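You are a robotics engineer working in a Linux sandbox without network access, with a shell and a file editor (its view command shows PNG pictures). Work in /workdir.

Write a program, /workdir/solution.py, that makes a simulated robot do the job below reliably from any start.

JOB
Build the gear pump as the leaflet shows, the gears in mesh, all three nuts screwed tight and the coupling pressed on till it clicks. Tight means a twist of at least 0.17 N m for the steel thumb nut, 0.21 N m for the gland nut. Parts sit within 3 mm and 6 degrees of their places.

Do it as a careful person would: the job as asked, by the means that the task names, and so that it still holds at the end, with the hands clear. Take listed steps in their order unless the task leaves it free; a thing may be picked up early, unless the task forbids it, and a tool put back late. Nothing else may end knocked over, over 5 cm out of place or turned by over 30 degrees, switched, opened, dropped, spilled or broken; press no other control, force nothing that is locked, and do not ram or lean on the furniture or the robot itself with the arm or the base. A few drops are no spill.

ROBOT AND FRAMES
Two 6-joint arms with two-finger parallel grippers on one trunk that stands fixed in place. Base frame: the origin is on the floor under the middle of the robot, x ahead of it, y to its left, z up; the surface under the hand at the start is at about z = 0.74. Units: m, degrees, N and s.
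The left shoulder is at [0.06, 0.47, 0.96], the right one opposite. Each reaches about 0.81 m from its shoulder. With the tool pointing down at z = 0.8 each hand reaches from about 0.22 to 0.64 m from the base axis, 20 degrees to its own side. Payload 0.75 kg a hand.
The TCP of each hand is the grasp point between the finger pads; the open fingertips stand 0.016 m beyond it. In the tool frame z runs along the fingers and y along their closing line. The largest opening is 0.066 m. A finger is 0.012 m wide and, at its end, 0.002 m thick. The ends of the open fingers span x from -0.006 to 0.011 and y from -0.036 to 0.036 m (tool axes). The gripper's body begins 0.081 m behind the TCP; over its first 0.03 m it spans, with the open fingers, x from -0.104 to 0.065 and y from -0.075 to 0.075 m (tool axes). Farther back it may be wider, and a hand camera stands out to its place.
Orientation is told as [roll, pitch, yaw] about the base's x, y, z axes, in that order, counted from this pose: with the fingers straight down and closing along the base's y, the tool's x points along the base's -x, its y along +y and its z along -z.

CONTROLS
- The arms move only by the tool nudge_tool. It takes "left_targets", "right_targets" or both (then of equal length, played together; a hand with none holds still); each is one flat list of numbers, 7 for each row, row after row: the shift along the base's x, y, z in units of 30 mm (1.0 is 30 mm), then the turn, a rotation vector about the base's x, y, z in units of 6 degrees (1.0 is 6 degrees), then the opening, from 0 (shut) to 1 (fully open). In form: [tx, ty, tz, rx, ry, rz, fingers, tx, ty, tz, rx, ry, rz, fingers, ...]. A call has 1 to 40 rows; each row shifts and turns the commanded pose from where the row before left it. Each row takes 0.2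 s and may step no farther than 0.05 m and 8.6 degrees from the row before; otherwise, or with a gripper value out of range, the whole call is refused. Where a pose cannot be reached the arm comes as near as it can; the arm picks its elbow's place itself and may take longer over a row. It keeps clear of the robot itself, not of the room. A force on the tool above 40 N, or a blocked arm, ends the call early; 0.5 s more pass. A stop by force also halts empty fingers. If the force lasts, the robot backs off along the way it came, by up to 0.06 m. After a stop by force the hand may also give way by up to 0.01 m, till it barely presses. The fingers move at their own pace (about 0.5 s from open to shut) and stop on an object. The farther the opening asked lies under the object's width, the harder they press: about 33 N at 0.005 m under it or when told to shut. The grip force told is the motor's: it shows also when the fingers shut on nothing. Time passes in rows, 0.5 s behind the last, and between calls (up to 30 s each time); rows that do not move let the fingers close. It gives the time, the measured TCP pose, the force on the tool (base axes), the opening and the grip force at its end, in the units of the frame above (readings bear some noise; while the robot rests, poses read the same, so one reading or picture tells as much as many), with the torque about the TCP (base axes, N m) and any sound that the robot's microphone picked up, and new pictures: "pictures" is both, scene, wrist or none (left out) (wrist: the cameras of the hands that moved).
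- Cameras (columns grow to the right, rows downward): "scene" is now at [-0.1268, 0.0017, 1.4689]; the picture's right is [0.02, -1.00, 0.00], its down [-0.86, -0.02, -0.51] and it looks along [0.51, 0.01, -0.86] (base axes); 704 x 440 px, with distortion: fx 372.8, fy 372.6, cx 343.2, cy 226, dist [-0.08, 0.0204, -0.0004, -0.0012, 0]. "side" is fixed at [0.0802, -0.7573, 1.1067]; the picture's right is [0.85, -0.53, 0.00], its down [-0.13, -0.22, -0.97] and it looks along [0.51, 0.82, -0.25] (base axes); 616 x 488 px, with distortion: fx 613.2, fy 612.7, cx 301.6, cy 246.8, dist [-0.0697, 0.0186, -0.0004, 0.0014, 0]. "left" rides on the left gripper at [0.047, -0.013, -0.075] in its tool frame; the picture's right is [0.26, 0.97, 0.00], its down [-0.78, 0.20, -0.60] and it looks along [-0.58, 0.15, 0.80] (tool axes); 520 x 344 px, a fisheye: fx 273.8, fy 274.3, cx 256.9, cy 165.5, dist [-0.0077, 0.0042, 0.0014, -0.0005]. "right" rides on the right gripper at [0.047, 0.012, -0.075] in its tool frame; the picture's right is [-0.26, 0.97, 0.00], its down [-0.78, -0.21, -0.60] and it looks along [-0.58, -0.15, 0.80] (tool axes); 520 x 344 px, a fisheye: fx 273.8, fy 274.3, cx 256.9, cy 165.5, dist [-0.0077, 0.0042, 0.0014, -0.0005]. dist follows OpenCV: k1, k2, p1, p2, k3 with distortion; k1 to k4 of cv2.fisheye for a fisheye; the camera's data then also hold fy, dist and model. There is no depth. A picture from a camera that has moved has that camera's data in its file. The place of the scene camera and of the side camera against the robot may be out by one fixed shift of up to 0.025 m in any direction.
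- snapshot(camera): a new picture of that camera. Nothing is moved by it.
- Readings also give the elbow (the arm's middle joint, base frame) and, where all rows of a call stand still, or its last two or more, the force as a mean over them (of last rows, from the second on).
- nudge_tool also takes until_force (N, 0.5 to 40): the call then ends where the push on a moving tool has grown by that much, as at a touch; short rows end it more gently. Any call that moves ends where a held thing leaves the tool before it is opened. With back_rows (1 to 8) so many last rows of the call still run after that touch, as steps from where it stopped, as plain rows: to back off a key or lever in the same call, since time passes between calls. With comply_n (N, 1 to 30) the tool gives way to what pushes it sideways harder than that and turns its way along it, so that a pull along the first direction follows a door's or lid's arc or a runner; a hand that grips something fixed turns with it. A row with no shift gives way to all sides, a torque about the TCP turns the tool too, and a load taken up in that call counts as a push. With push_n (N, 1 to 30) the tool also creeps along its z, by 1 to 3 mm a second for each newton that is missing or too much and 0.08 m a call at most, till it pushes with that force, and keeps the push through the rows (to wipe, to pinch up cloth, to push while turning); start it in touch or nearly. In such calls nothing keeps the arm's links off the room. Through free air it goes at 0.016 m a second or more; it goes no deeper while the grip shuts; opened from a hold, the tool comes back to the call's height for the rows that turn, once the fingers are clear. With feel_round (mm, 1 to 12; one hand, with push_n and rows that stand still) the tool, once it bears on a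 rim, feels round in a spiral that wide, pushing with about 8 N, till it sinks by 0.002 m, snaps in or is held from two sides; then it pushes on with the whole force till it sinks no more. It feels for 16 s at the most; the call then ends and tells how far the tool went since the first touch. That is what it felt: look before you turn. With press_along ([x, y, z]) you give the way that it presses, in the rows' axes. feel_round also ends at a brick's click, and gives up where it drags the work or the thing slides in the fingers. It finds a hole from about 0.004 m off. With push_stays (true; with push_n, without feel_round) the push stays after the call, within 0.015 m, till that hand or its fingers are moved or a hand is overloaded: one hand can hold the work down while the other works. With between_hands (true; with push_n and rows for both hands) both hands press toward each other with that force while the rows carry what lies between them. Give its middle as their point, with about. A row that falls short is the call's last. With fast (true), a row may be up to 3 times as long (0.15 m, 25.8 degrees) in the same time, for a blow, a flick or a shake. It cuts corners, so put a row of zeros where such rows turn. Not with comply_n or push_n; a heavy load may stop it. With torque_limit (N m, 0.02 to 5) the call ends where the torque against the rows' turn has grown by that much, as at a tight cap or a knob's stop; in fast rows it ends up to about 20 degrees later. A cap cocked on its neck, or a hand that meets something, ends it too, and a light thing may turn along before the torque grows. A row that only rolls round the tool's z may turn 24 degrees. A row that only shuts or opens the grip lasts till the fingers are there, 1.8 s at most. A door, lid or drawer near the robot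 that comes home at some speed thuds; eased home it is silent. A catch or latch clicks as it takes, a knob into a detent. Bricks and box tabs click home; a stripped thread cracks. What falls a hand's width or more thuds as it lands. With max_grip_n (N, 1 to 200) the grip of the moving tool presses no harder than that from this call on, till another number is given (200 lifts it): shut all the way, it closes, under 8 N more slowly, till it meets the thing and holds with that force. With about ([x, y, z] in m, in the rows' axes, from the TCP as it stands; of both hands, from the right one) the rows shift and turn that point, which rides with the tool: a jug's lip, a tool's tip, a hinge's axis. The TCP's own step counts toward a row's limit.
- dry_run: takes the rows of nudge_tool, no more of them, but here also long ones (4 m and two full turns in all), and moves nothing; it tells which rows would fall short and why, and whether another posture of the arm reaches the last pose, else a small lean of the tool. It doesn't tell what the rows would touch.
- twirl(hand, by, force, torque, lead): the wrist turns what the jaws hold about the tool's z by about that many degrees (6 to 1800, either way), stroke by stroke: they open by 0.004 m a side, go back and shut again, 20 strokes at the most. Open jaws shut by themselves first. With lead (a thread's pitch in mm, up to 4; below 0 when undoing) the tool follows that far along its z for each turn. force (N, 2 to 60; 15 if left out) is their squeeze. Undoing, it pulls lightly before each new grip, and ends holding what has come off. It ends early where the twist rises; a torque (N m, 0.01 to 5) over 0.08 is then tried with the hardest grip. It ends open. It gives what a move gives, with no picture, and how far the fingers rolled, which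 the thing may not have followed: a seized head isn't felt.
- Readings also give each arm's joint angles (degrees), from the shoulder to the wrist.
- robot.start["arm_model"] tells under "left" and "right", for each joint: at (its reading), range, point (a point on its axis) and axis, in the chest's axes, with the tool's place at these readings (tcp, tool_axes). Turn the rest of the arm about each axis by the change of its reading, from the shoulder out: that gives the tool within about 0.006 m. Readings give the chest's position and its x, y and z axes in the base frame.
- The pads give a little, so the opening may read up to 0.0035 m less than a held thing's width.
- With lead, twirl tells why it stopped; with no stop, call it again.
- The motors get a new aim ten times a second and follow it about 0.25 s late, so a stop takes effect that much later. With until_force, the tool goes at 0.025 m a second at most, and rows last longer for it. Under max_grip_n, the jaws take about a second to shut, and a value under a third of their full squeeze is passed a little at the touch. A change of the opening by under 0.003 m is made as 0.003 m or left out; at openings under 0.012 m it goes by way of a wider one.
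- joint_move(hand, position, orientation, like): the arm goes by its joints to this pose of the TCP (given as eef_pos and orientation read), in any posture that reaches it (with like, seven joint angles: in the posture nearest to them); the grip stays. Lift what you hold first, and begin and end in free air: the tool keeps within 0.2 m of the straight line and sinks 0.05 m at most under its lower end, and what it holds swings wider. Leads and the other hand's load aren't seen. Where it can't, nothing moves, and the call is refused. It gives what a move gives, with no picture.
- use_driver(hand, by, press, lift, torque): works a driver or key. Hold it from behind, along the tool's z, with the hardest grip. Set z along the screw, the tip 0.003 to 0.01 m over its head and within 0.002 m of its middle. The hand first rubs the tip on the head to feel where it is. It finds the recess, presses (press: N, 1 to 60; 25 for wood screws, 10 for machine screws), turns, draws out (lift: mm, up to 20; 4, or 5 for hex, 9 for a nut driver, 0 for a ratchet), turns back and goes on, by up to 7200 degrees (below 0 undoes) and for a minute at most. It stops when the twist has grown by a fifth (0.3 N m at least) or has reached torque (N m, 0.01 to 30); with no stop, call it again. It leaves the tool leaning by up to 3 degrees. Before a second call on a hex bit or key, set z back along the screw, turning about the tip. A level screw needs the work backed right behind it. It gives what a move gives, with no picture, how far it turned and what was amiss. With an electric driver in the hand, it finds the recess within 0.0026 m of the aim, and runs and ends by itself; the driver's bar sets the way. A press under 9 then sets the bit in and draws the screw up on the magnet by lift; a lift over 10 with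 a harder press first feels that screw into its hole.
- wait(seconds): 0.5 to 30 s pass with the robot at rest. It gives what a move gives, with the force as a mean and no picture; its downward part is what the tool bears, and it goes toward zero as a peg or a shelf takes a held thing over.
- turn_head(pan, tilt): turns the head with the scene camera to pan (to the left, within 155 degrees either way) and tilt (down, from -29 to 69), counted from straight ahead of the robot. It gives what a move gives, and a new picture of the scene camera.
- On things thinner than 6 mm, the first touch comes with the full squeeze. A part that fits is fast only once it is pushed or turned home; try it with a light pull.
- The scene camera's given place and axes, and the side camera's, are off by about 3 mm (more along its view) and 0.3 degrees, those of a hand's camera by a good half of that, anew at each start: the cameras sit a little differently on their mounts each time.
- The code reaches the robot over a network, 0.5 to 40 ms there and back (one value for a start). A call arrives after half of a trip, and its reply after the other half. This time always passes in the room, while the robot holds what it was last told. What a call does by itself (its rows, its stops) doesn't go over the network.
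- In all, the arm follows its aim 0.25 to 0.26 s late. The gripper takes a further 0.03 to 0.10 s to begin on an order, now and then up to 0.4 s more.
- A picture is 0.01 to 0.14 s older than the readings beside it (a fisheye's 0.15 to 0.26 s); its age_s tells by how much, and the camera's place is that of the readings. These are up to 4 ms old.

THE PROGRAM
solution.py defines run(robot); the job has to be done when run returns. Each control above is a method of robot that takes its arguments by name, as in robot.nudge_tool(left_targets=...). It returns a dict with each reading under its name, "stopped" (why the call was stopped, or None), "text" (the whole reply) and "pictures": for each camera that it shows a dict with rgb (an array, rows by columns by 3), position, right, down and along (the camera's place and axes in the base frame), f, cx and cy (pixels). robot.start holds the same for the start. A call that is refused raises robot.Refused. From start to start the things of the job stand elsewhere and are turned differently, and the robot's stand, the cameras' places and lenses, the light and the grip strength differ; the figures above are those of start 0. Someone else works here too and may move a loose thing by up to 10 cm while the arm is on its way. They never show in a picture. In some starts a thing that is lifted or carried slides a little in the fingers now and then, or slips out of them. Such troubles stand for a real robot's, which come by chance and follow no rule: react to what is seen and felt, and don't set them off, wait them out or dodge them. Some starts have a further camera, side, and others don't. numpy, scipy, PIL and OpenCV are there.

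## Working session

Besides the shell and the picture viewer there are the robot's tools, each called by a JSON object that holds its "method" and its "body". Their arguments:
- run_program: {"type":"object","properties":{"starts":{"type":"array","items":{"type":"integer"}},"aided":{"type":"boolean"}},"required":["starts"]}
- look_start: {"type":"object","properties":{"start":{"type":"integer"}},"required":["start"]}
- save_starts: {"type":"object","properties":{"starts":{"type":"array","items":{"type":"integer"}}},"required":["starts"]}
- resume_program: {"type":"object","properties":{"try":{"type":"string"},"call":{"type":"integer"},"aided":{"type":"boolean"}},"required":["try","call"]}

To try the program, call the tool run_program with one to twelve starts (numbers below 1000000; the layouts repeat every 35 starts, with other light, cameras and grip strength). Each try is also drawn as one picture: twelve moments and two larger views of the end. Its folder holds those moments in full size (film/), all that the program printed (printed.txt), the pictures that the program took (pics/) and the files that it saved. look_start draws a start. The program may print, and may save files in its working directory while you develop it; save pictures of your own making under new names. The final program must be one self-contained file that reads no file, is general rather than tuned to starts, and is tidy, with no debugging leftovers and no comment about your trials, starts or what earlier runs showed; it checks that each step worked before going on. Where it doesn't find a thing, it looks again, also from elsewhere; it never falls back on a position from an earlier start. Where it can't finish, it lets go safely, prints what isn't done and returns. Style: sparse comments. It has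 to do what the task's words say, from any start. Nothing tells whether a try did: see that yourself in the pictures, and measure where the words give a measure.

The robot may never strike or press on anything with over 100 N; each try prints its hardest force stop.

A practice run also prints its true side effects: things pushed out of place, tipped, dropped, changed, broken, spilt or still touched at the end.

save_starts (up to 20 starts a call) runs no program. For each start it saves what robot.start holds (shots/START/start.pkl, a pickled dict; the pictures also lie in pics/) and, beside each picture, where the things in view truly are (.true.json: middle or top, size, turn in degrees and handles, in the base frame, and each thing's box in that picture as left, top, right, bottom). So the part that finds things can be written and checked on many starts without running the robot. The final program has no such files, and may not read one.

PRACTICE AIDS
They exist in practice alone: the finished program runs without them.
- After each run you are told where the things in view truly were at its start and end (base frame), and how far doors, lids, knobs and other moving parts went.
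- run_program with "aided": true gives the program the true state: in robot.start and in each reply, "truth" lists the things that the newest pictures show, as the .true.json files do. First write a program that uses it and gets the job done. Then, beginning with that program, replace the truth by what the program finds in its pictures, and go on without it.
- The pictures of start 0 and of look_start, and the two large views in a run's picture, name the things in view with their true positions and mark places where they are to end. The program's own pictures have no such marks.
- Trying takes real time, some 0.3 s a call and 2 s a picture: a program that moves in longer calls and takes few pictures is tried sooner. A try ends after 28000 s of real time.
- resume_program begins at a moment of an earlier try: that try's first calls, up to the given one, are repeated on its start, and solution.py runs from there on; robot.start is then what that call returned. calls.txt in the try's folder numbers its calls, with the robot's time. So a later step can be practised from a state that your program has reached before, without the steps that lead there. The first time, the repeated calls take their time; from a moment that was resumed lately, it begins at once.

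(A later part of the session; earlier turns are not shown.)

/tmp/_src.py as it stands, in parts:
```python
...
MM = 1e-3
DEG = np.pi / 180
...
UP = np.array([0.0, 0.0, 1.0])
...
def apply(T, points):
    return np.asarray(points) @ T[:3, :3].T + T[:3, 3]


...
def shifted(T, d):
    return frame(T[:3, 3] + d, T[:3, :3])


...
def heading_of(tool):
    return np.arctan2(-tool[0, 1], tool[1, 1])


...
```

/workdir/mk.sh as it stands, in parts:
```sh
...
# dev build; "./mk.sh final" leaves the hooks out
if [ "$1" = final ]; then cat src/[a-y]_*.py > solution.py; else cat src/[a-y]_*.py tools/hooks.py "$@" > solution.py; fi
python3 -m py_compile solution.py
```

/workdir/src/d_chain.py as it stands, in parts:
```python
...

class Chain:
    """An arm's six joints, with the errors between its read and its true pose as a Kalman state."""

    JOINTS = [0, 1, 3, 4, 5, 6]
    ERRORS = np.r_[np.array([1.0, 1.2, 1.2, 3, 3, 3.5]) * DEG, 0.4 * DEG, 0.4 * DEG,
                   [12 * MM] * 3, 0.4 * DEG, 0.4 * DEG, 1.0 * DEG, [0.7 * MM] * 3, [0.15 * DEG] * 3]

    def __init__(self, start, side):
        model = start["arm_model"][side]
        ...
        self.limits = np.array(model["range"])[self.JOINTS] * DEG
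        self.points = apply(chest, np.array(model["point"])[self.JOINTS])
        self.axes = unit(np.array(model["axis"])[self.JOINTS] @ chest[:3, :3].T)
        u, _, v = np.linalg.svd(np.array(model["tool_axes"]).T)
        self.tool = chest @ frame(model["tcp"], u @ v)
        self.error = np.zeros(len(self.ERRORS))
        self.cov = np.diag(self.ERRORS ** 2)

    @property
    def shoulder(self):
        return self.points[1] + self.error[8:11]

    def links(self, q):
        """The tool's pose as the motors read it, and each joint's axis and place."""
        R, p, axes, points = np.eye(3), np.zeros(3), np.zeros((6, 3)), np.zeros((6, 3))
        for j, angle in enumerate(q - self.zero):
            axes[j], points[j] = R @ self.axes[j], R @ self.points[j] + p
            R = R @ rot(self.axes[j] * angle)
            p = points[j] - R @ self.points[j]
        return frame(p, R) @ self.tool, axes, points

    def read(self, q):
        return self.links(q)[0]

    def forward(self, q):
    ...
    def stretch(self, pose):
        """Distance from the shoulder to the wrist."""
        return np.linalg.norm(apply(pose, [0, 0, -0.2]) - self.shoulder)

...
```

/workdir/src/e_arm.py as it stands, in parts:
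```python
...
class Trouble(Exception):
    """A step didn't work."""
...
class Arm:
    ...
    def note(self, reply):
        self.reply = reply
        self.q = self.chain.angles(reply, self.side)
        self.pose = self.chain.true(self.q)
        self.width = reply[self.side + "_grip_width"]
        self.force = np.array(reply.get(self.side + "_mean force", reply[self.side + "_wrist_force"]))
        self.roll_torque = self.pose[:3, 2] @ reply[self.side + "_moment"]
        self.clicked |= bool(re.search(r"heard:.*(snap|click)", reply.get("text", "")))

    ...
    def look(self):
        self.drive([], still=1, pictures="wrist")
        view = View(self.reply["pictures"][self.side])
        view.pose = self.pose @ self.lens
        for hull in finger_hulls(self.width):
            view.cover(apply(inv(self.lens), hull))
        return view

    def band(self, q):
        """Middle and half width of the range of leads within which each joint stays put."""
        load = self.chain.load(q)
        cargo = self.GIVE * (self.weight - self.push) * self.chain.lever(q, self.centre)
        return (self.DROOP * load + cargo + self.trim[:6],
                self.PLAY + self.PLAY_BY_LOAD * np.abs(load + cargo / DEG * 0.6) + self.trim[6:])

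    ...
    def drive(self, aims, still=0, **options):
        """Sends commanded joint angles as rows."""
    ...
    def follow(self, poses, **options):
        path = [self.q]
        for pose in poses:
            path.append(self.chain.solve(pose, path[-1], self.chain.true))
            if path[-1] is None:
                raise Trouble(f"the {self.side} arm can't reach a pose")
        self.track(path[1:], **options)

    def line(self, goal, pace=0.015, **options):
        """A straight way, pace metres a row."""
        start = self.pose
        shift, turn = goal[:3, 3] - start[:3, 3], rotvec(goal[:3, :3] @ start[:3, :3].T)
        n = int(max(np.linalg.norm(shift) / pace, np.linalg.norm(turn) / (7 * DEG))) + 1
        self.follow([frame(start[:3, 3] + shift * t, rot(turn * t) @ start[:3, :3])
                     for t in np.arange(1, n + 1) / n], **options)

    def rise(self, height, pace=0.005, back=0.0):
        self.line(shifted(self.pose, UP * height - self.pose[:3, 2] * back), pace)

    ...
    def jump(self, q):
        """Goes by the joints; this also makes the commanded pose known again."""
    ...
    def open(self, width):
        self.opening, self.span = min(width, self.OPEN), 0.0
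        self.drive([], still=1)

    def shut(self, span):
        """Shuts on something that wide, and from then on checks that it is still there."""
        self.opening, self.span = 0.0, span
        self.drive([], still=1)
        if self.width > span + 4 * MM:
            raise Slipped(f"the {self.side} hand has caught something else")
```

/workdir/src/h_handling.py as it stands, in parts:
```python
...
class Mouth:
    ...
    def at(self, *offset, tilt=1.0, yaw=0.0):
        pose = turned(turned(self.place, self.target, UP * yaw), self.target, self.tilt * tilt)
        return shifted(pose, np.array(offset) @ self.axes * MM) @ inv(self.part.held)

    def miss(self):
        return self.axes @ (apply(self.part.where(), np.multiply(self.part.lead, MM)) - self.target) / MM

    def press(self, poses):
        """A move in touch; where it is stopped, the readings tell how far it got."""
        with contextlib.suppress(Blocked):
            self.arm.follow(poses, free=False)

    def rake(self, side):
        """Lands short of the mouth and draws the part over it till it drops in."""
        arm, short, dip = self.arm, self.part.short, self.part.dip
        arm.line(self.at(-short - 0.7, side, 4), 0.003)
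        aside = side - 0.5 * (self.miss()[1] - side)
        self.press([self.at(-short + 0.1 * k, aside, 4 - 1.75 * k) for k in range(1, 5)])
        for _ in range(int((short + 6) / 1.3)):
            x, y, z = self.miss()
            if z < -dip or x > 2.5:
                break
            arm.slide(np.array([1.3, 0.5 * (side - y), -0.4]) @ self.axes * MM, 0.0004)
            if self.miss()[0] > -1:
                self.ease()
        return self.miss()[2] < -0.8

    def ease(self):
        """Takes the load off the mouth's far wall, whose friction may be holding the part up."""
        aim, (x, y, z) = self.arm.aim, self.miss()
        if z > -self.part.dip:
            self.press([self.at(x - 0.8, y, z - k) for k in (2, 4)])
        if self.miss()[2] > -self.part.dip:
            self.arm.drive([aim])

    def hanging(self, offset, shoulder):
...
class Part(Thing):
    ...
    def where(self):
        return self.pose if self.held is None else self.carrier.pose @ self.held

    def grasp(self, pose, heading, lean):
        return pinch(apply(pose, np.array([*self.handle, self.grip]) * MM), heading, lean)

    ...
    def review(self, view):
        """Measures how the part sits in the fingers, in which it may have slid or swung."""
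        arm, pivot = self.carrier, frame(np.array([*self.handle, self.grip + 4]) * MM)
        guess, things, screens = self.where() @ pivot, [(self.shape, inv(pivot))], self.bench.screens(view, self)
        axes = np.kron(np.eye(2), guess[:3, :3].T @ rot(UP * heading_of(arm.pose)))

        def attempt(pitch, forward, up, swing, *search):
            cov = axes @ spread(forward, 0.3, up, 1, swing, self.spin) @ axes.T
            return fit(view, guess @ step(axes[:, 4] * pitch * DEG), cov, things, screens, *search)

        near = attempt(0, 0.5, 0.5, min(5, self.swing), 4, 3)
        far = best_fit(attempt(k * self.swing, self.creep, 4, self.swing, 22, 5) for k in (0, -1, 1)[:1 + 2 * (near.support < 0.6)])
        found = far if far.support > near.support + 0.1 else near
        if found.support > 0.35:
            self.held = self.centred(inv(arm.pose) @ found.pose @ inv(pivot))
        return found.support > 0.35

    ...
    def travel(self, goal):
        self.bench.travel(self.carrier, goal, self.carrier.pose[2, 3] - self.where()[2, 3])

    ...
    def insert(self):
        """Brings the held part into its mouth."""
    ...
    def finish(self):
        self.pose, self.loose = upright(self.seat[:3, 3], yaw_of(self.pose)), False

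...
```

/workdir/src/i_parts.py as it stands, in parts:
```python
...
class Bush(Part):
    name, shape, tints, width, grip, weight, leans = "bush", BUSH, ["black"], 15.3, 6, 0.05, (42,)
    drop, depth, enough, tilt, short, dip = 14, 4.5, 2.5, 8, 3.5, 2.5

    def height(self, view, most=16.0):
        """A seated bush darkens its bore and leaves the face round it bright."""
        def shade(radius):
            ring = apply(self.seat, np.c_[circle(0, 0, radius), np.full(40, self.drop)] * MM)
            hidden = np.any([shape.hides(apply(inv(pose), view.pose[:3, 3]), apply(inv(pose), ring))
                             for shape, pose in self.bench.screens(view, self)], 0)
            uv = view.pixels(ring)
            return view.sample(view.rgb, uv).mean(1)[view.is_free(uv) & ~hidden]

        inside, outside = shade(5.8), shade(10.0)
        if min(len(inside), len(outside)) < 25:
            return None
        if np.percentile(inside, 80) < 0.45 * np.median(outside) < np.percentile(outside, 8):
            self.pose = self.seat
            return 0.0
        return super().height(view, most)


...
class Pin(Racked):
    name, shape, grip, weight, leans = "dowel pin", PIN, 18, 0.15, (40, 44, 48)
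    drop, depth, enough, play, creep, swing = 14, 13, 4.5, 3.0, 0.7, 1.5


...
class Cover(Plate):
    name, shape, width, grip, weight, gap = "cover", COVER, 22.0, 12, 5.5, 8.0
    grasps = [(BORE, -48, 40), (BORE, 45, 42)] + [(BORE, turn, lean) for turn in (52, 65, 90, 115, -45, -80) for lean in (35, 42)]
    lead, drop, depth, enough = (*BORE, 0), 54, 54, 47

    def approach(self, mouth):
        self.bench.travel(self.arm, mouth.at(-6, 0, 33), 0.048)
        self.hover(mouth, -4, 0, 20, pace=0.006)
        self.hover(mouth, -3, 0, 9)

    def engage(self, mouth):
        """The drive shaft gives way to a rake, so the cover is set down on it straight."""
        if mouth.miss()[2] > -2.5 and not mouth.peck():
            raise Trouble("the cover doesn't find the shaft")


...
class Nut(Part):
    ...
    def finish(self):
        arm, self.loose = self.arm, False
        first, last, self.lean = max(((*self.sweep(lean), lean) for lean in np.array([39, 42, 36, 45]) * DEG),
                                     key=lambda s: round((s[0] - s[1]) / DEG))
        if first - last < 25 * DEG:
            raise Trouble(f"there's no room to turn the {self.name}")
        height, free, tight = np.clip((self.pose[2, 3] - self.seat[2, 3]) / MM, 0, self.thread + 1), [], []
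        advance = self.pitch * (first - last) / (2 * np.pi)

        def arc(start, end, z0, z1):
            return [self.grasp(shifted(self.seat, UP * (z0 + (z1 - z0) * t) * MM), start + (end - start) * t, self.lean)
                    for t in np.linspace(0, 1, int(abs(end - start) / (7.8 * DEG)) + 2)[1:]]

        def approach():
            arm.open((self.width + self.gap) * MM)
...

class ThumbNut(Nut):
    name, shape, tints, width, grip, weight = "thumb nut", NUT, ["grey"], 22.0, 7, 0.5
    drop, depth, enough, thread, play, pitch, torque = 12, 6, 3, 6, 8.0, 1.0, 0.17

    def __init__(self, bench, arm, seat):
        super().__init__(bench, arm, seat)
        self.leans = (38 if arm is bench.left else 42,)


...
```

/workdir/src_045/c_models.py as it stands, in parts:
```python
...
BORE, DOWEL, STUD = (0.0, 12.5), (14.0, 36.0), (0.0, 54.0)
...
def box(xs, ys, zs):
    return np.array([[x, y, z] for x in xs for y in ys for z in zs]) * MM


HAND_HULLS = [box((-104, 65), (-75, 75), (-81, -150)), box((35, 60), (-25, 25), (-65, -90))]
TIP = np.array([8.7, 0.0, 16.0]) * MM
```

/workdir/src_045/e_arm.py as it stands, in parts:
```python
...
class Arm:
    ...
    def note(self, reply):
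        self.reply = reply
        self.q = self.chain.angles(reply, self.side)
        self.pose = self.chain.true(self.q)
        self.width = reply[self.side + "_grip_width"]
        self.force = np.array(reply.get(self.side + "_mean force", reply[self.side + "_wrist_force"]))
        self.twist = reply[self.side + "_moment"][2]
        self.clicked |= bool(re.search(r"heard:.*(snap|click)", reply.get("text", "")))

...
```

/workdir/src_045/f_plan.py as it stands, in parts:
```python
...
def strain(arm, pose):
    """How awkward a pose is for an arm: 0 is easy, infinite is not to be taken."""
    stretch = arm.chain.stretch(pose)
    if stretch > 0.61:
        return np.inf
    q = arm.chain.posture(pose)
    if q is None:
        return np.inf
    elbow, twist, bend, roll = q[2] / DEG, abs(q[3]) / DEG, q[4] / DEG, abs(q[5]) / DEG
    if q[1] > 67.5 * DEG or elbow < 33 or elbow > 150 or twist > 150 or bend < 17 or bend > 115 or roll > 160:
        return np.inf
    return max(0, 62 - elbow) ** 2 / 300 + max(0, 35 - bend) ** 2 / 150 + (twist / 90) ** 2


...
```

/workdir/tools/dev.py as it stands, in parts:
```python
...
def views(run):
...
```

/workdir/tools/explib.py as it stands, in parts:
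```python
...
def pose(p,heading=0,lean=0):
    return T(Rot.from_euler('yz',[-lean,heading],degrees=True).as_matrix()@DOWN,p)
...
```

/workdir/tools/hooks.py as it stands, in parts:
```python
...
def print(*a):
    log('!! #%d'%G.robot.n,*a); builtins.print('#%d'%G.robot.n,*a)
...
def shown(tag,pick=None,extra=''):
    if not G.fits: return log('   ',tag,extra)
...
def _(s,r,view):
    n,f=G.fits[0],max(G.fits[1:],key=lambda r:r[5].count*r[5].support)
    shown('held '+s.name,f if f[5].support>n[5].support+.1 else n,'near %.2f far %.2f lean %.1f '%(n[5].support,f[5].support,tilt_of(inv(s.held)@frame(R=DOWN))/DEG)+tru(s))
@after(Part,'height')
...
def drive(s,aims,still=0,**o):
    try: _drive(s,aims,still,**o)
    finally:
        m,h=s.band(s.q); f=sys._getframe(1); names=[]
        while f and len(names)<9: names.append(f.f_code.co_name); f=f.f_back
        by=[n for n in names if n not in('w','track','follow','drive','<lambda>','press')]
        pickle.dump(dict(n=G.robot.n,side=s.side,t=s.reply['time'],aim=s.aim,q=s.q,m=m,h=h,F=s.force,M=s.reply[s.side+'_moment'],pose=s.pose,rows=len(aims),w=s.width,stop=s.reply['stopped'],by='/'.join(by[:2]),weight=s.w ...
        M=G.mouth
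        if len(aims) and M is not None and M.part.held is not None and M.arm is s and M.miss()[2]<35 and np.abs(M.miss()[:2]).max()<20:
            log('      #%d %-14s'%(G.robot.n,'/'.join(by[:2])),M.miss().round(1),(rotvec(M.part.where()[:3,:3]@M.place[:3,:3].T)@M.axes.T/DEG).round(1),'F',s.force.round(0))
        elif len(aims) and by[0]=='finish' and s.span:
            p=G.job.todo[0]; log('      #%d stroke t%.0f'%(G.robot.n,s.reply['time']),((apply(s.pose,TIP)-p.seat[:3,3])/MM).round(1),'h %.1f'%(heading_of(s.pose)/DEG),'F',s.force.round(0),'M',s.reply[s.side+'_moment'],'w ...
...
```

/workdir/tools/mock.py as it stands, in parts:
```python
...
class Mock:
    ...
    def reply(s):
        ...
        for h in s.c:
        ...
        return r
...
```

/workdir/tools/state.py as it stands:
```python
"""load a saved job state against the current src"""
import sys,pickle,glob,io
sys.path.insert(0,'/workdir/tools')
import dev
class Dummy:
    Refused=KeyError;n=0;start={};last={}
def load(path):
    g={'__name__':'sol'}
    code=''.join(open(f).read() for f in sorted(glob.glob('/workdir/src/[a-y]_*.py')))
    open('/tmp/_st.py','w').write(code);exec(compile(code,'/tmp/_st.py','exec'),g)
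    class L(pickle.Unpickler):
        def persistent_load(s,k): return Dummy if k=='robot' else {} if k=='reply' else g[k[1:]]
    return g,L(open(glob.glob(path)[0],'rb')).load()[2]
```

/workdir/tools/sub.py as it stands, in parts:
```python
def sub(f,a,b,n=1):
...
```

```bash
cd /workdir && cat > /tmp/fix2.py <<'E'
import sys;sys.path.insert(0,'/workdir/tools')
from sub import sub
sub('src/h_handling.py','''        aim, (x, y, z) = self.arm.aim, self.miss()
        if z > -self.part.dip:
            self.press([self.at(x - 0.8, y, z - k) for k in (2, 4)])
        if self.miss()[2] > -self.part.dip:
            self.arm.drive([aim])
''','''        arm, aim = self.arm, self.arm.aim
        if self.miss()[2] > -self.part.dip:
            arm.drive([np.where(np.arange(6) == ELBOW, arm.q + sum(arm.band(arm.q)), aim)], still=1)
        if self.miss()[2] > -self.part.dip:
            arm.drive([aim])
''')
sub('src/h_handling.py',"if self.miss()[0] > -1:","if self.miss()[0] > -1.3:")
sub('src/d_chain.py','''class Chain:''','''SHOULDER, ELBOW, TWIST, BEND, ROLL = 1, 2, 3, 4, 5


class Chain:''')
sub('src/h_handling.py','''        found = far if far.support > near.support + 0.1 else near
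''','''        moved = (far.pose - guess)[:3, 3] / MM
        odd = np.linalg.norm(moved[:2]) + max(0, moved[2])
        found = far if far.support > near.support + 0.08 + 0.035 * odd else near
''')
sub('tools/hooks.py',"""shown('held '+s.name,f if f[5].support>n[5].support+.1 else n,""","""mv=(f[5].pose-n[2])[:3,3]/MM
    shown('held '+s.name,f if f[5].support>n[5].support+.08+.035*(np.linalg.norm(mv[:2])+max(0,mv[2])) else n,""")
sub('src/i_parts.py',"= 14, 4.5, 2.5, 8, 3.5, 2.5","= 14, 4.5, 2.5, 8, 4.5, 2.5")
sub('src/i_parts.py',"drop, depth, enough, play, creep, swing = 14, 13, 4.5, 3.0, 0.7, 1.5","drop, depth, enough, short, play, creep, swing = 14, 13, 4.5, 5.0, 3.0, 0.7, 1.5")
sub('src/i_parts.py',"drop, depth, enough, thread, play, pitch, torque = 12, 6, 3, 6, 8.0, 1.0, 0.17","drop, depth, enough, short, thread, play, pitch, torque = 12, 6, 3, 4.0, 6, 8.0, 1.0, 0.17")
# twist
sub('src/e_arm.py','''        self.roll_torque = self.pose[:3, 2] @ reply[self.side + "_moment"]
''','''        self.twist = reply[self.side + "_moment"][2]
''')
s=open('/workdir/src/i_parts.py').read()
a=s.index('        height, free, tight = np.clip');b=s.index('class ThumbNut')
s=s[:a]+'''        height, free, twists = np.clip((self.pose[2, 3] - self.seat[2, 3]) / MM, 0, self.thread + 1), [], []
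        advance = self.pitch * (first - last) / (2 * np.pi)

        def arc(start, end, z0, z1):
            return [self.grasp(shifted(self.seat, UP * (z0 + (z1 - z0) * t) * MM), start + (end - start) * t, self.lean)
                    for t in np.linspace(0, 1, int(abs(end - start) / (7.8 * DEG)) + 2)[1:]]

        def approach():
            arm.open((self.width + self.gap) * MM)
            tool = self.grasp(shifted(self.seat, UP * height * MM), first, self.lean)
            self.bench.travel(arm, tool)
            arm.line(shifted(tool, UP * 0.02), 0.01)
            arm.line(tool, 0.004)

        def stroke(stops):
            """The highest twist read. Once the pads slip it rises and falls with the knurl, hence the stops."""
            arm.shut(self.width * MM)
            way, read = arc(heading_of(arm.pose), last, height - 0.3, height - 1), []
            for poses in np.split(way, range(max(1, len(way) - stops), len(way))):
                arm.follow(poses, free=False)
                read.append(arm.twist)
            arm.open((self.width + self.gap) * MM)
            return max(read)

        approach()
        for count in range(int(self.thread / advance * 1.5) + 16):
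            try:
                if height > 1.2 or not free:
                    free.append(stroke(0))
                else:
                    twists.append(stroke(3) - np.median(free))
                height = max(0, height - advance)
                if count % 4 == 3:
                    seen = self.height(arm.look(), self.thread + 3)
                    height = height if seen is None else max(0, seen)
                if np.sum(np.array(twists) > self.torque + 0.04) == 3:
                    break
                arm.follow(arc(last, first, height, height))
                if count % 4 == 3:
                    arm.jump(arm.q)
            except Trouble as trouble:
                print(f"{self.name}: {trouble}")
                approach()
        arm.rise(0.012, 0.008, 0.025)
        if max(twists, default=0) < self.torque:
            raise Trouble(f"the {self.name} isn't tight")
        super().finish()


'''+s[b:]
open('/workdir/src/i_parts.py','w').write(s)
sub('tools/hooks.py',"by[0]=='finish' and s.span","by[0] in('finish','stroke') and s.span")
# deck
sub('src/c_models.py','''TIP = np''','''HAND_CORNERS = np.vstack([box((-104, 65), (-75, 75), (-81, -111)), box((-40, 40), (-40, 40), (-150, -200))])
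DECK_EDGE = np.array([0.175, 0.836])  # x and z of the upper front edge of the robot's own trunk
TIP = np''')
sub('src/f_plan.py','''    stretch = arm.chain.stretch(pose)
    if stretch > 0.61:
        return np.inf
''','''    room = ((apply(pose, HAND_CORNERS) - arm.chain.shift)[:, ::2] - DECK_EDGE).max(1).min() / MM
    if arm.chain.stretch(pose) > 0.61 or room < 6:
        return np.inf
''')
sub('src/f_plan.py','''    elbow, twist, bend, roll = q[2] / DEG, abs(q[3]) / DEG, q[4] / DEG, abs(q[5]) / DEG
    if q[1] > 67.5 * DEG or elbow < 33 or elbow > 150 or twist > 150 or bend < 17 or bend > 115 or roll > 160:
        return np.inf
    return max(0, 62 - elbow) ** 2 / 300 + max(0, 35 - bend) ** 2 / 150 + (twist / 90) ** 2
''','''    _, shoulder, elbow, twist, bend, roll = q / DEG
    if shoulder > 67.5 or not 33 < elbow < 150 or abs(twist) > 150 or not 17 < bend < 115 or abs(roll) > 160:
        return np.inf
    return max(0, 62 - elbow) ** 2 / 300 + max(0, 35 - bend) ** 2 / 150 + (twist / 90) ** 2 + max(0, 30 - room) ** 2 / 400
''')
sub('src/d_chain.py','''    @property
    def shoulder(self):
        return self.points[1] + self.error[8:11]
''','''    @property
    def shift(self):
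        """Where the robot stands in the frame that the jig was found in."""
        return self.error[8:11]

    @property
    def shoulder(self):
        return self.points[1] + self.shift
''')
sub('src/i_parts.py',"[(BORE, -48, 40), (BORE, 45, 42)] + [(BORE, turn, lean) for turn in (52, 65, 90, 115, -45, -80) for lean in (35, 42)]",
 "[(BORE, -48, 40)] + [(BORE, side * turn, lean) for side in (1, -1) for turn in (45, 55, 70, 90, 112, 135) for lean in (35, 42, 48)]")
E
python3 /tmp/fix2.py && python3 - <<'E'
import sys;sys.path.insert(0,'/workdir/tools')
from dev import *
V={m['n']:m for m in views('046_start16')};v=V[131]['view']()
np.set_printoptions(precision=4);print(v.pose[:3,3]);print(V[1]['pose'][:3,3],V[1]['found'][:3,3])
from state import *
g,job=load('/workdir/runs/046_start16/states/*cover*');print(job.bench.left.chain.shift,job.bench.eye_shift)
E
```

```text
[0.1339 0.0007 0.8558]
[-0.1116  0.      1.4862] [0.569  0.0206 0.7357]
[-0.0155 -0.0175 -0.0005] [0.     0.     0.0043]
```

```bash
cd /workdir && ls && wc -l src/* && cat mk.sh && cat src/d_chain.py src/f_plan.py
```

```text
__pycache__
blob.py
exp1.py
exp10.py
exp11.py
exp12.py
exp13.py
exp14.py
exp15.py
exp16.py
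exp17.py
exp18.py
exp19.py
exp2.py
exp20.py
exp21.py
exp22.py
exp23.py
exp24.py
exp25.py
exp26.py
exp27.py
exp28.py
exp29.py
exp3.py
exp4.py
exp5.py
exp6.py
exp7.py
exp8.py
exp9.py
lib1.py
lib2.py
lib3.py
mk.sh
pics
probe1.py
runs
shots
solution.py
src
src_043
src_045
src_old
start0
tools
  102 src/a_geom.py
  251 src/b_vision.py
  107 src/c_models.py
   77 src/c_survey.py
  121 src/d_chain.py
  202 src/e_arm.py
   73 src/f_plan.py
  192 src/g_bench.py
  387 src/h_handling.py
  378 src/i_parts.py
   83 src/j_job.py
 1973 total
#!/bin/sh
# dev build; "./mk.sh final" leaves the hooks out
if [ "$1" = final ]; then cat src/[a-y]_*.py > solution.py; else cat src/[a-y]_*.py tools/hooks.py "$@" > solution.py; fi
python3 -m py_compile solution.py


# ---------------------------------------------------------------- kinematics

SHOULDER, ELBOW, TWIST, BEND, ROLL = 1, 2, 3, 4, 5


class Chain:
    """An arm's six joints, with the errors between its read and its true pose as a Kalman state."""

    JOINTS = [0, 1, 3, 4, 5, 6]
    ERRORS = np.r_[np.array([1.0, 1.2, 1.2, 3, 3, 3.5]) * DEG, 0.4 * DEG, 0.4 * DEG,
                   [12 * MM] * 3, 0.4 * DEG, 0.4 * DEG, 1.0 * DEG, [0.7 * MM] * 3, [0.15 * DEG] * 3]

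    def __init__(self, start, side):
        model = start["arm_model"][side]
        chest = frame(start["chest position"], np.array(start["chest axes"]).T)
        self.zero = np.array(model["at"])[self.JOINTS] * DEG
        self.limits = np.array(model["range"])[self.JOINTS] * DEG
        self.points = apply(chest, np.array(model["point"])[self.JOINTS])
        self.axes = unit(np.array(model["axis"])[self.JOINTS] @ chest[:3, :3].T)
        u, _, v = np.linalg.svd(np.array(model["tool_axes"]).T)
        self.tool = chest @ frame(model["tcp"], u @ v)
        self.error = np.zeros(len(self.ERRORS))
        self.cov = np.diag(self.ERRORS ** 2)

    @property
    def shift(self):
        """Where the robot stands in the frame that the jig was found in."""
        return self.error[8:11]

    @property
    def shoulder(self):
        return self.points[1] + self.shift

    def links(self, q):
        """The tool's pose as the motors read it, and each joint's axis and place."""
        R, p, axes, points = np.eye(3), np.zeros(3), np.zeros((6, 3)), np.zeros((6, 3))
        for j, angle in enumerate(q - self.zero):
            axes[j], points[j] = R @ self.axes[j], R @ self.points[j] + p
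            R = R @ rot(self.axes[j] * angle)
            p = points[j] - R @ self.points[j]
        return frame(p, R) @ self.tool, axes, points

    def read(self, q):
        return self.links(q)[0]

    def forward(self, q):
        """The read pose and its Jacobian."""
        T, axes, points = self.links(q)
        return T, np.vstack([np.cross(axes, T[:3, 3] - points).T, axes.T])

    def load(self, q):
        """The arm's weight about each joint, as a lever in metres."""
        T, axes, points = self.links(q)
        masses = [(0.75, points[2], 2), (1.1, apply(T, [0, 0, -0.2]), 3), (1.0, apply(T, [0, 0, -0.12]), 5)]
        return sum(m * np.cross(axes, at - points)[:, 2] * (np.arange(6) < n) for m, at, n in masses)

    def lever(self, q, point):
        T, axes, points = self.links(q)
        return np.cross(axes, apply(T, point) - points)[:, 2]

    def true(self, q, error=None):
        e = self.error if error is None else error
        lever = self.forward(q)[1][2, 1:3] / 0.5
        T = self.read(q + e[:6] + np.r_[0, e[6:8] * lever, 0, 0, 0])
        return frame(self.points[1]) @ step(e[8:14]) @ frame(-self.points[1]) @ T @ step(e[14:])

    def solve(self, goal, q, pose=None, damping=1e-7):
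        """Joint angles near q that give the goal, or None."""
        q = np.array(q, float)
        for _ in range(40):
            T, J = self.forward(q)
            T = pose(q) if pose else T
            miss = np.r_[goal[:3, 3] - T[:3, 3], rotvec(goal[:3, :3] @ T[:3, :3].T)]
            if np.abs(miss).max() < (2e-5 if pose else 1e-7):
                return q
            d = np.linalg.solve(J.T @ J + damping * np.eye(6), J.T @ miss)
            q += d * min(1, 0.4 / np.abs(d).max())
        return q if np.abs(miss).max() < 1e-3 else None

    def angles(self, reply, side):
        """Joint angles that agree best with both rounded readings, of the joints and of the tool."""
        q = np.array(reply[side + "_joint angles"])[self.JOINTS] * DEG
        R = Rotation.from_euler("xyz", reply[side + "_orientation"], degrees=True).as_matrix() @ DOWN
        T, J = self.forward(q)
        weight = np.repeat([0.04 * DEG / (0.05 * MM), 1], 3)
        miss = np.r_[reply[side + "_eef_pos"] - T[:3, 3], rotvec(R @ T[:3, :3].T)] * weight
        return q + np.linalg.lstsq(np.vstack([J * weight[:, None], np.eye(6)]), np.r_[miss, np.zeros(6)], rcond=None)[0]

    def stretch(self, pose):
        """Distance from the shoulder to the wrist."""
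        return np.linalg.norm(apply(pose, [0, 0, -0.2]) - self.shoulder)

    def posture(self, goal):
        """The joint angles for a true pose, with the wrist bent the usual way, or None."""
        toward = apply(goal, [0, 0, -0.2]) - self.shoulder
        seed = np.r_[np.arctan2(toward[1], toward[0]) * self.axes[0, 2], 0.6, 1.3, 0.1, 0.6, 0.0]
        q = self.solve(goal, seed, self.true)
        if q is not None and wrap(q[4]) < 0:
            q = self.solve(goal, np.r_[q[:3], q[3] + np.pi, -q[4], q[5] + np.pi], self.true)
        return None if q is None else wrap(q)

    def doubt(self, q, place):
        """How a place seen from the hand moves with each error, and its covariance."""
        back, seen = inv(place), inv(self.true(q)) @ place
        H = np.transpose([unstep(back @ self.true(q, self.error + d) @ seen) for d in np.eye(len(self.error)) * 1e-5]) / 1e-5
        return H, H @ self.cov @ H.T

    def learn(self, q, place, found):
        """Corrects the errors by a fit of something whose place is known."""
        self.cov[14:, 14:] += spread(0.1, 0.1, 0.1, 0.03, 0.03, 0.03)
        seen, before = inv(self.true(q)) @ found.pose, self.error
        for _ in range(2):
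            H, cov = self.doubt(q, place)
            miss = unstep(inv(place) @ self.true(q) @ seen) - H @ (self.error - before)
            cov += spread(0.15, 0.15, 0.15, 0.1, 0.1, 0.05)
            gain = self.cov @ H.T @ np.linalg.solve(np.eye(6) + found.info @ cov, found.info)
            self.error = before - gain @ miss
        self.cov = self.cov - gain @ H @ self.cov
        self.cov = (self.cov + self.cov.T) / 2


# ---------------------------------------------------------------- where a hand may go

def price(option):
    return option[0]


def cheapest(options):
    return min(options, key=price, default=(np.inf, None, None))


def pinch(point, heading, lean, ahead=0.5 * MM):
    """Tool pose whose lowest finger corners are level with point and a little short of it."""
    T = leaning(np.zeros(3), heading, lean)
    return shifted(T, point - apply(T, TIP) - ahead * np.array([np.cos(heading), np.sin(heading), 0]))


def viewpoint(arm, target, heading, lean, distance):
    """Tool pose whose camera sees target just ahead of the fingertips."""
    T, eye = leaning(np.zeros(3), heading, lean), arm.lens[:3, 3]
    return shifted(T, target - apply(T, eye + unit(np.array([0.016, 0, 0.016]) - eye) * distance))


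class Hand:
    """The hand's hulls at one opening, for telling how near it comes to things."""

    def __init__(self, width):
        hulls = finger_hulls(width) + HAND_HULLS
        self.margins = np.array([0, 0, 2, 2, 2, 2]) * MM
        self.planes = [np.unique(ConvexHull(hull).equations.round(6), axis=0) for hull in hulls]
        self.corners = np.vstack(hulls[2:])

    def clearance(self, pose, cloud):
        cloud = cloud[cloud[:, 2] > apply(pose, TIP)[2] - MM]
        local = apply(inv(pose), cloud[np.linalg.norm(cloud - apply(pose, [0, 0, -0.06]), axis=1) < 0.16])
        gaps = [(local @ planes[:, :3].T + planes[:, 3]).max(1).min(initial=1.0) for planes in self.planes]
        return min((gaps - self.margins).min(), apply(pose, self.corners)[:, 2].min() - TABLE - 4 * MM)


@functools.lru_cache(maxsize=None)
def hand(width):
    return Hand(width)


def strain(arm, pose):
    """How awkward a pose is for an arm: 0 is easy, infinite is not to be taken."""
    room = ((apply(pose, HAND_CORNERS) - arm.chain.shift)[:, ::2] - DECK_EDGE).max(1).min() / MM
    if arm.chain.stretch(pose) > 0.61 or room < 6:
        return np.inf
    q = arm.chain.posture(pose)
    if q is None:
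        return np.inf
    _, shoulder, elbow, twist, bend, roll = q / DEG
    if shoulder > 67.5 or not 33 < elbow < 150 or abs(twist) > 150 or not 17 < bend < 115 or abs(roll) > 160:
        return np.inf
    return max(0, 62 - elbow) ** 2 / 300 + max(0, 35 - bend) ** 2 / 150 + (twist / 90) ** 2 + max(0, 30 - room) ** 2 / 400


def best_heading(arm, place, lean, hand, cloud, headings=None):
    """The cost and heading of the best of the poses place(heading, lean)."""
    if headings is None:
        headings = bearing(place(0, lean)[:3, 3] - arm.chain.shoulder) + np.arange(-72, 73, 6) * DEG
    best = np.inf, None
    for heading in headings:
        pose = place(heading, lean)
        cost = strain(arm, pose)
        if cost < best[0]:
            gap = hand.clearance(pose, cloud) / MM
            cost += np.inf if gap < 1.5 else max(0, 7 - gap) ** 2 / 5
        if cost < best[0]:
            best = cost, heading
    return best
```

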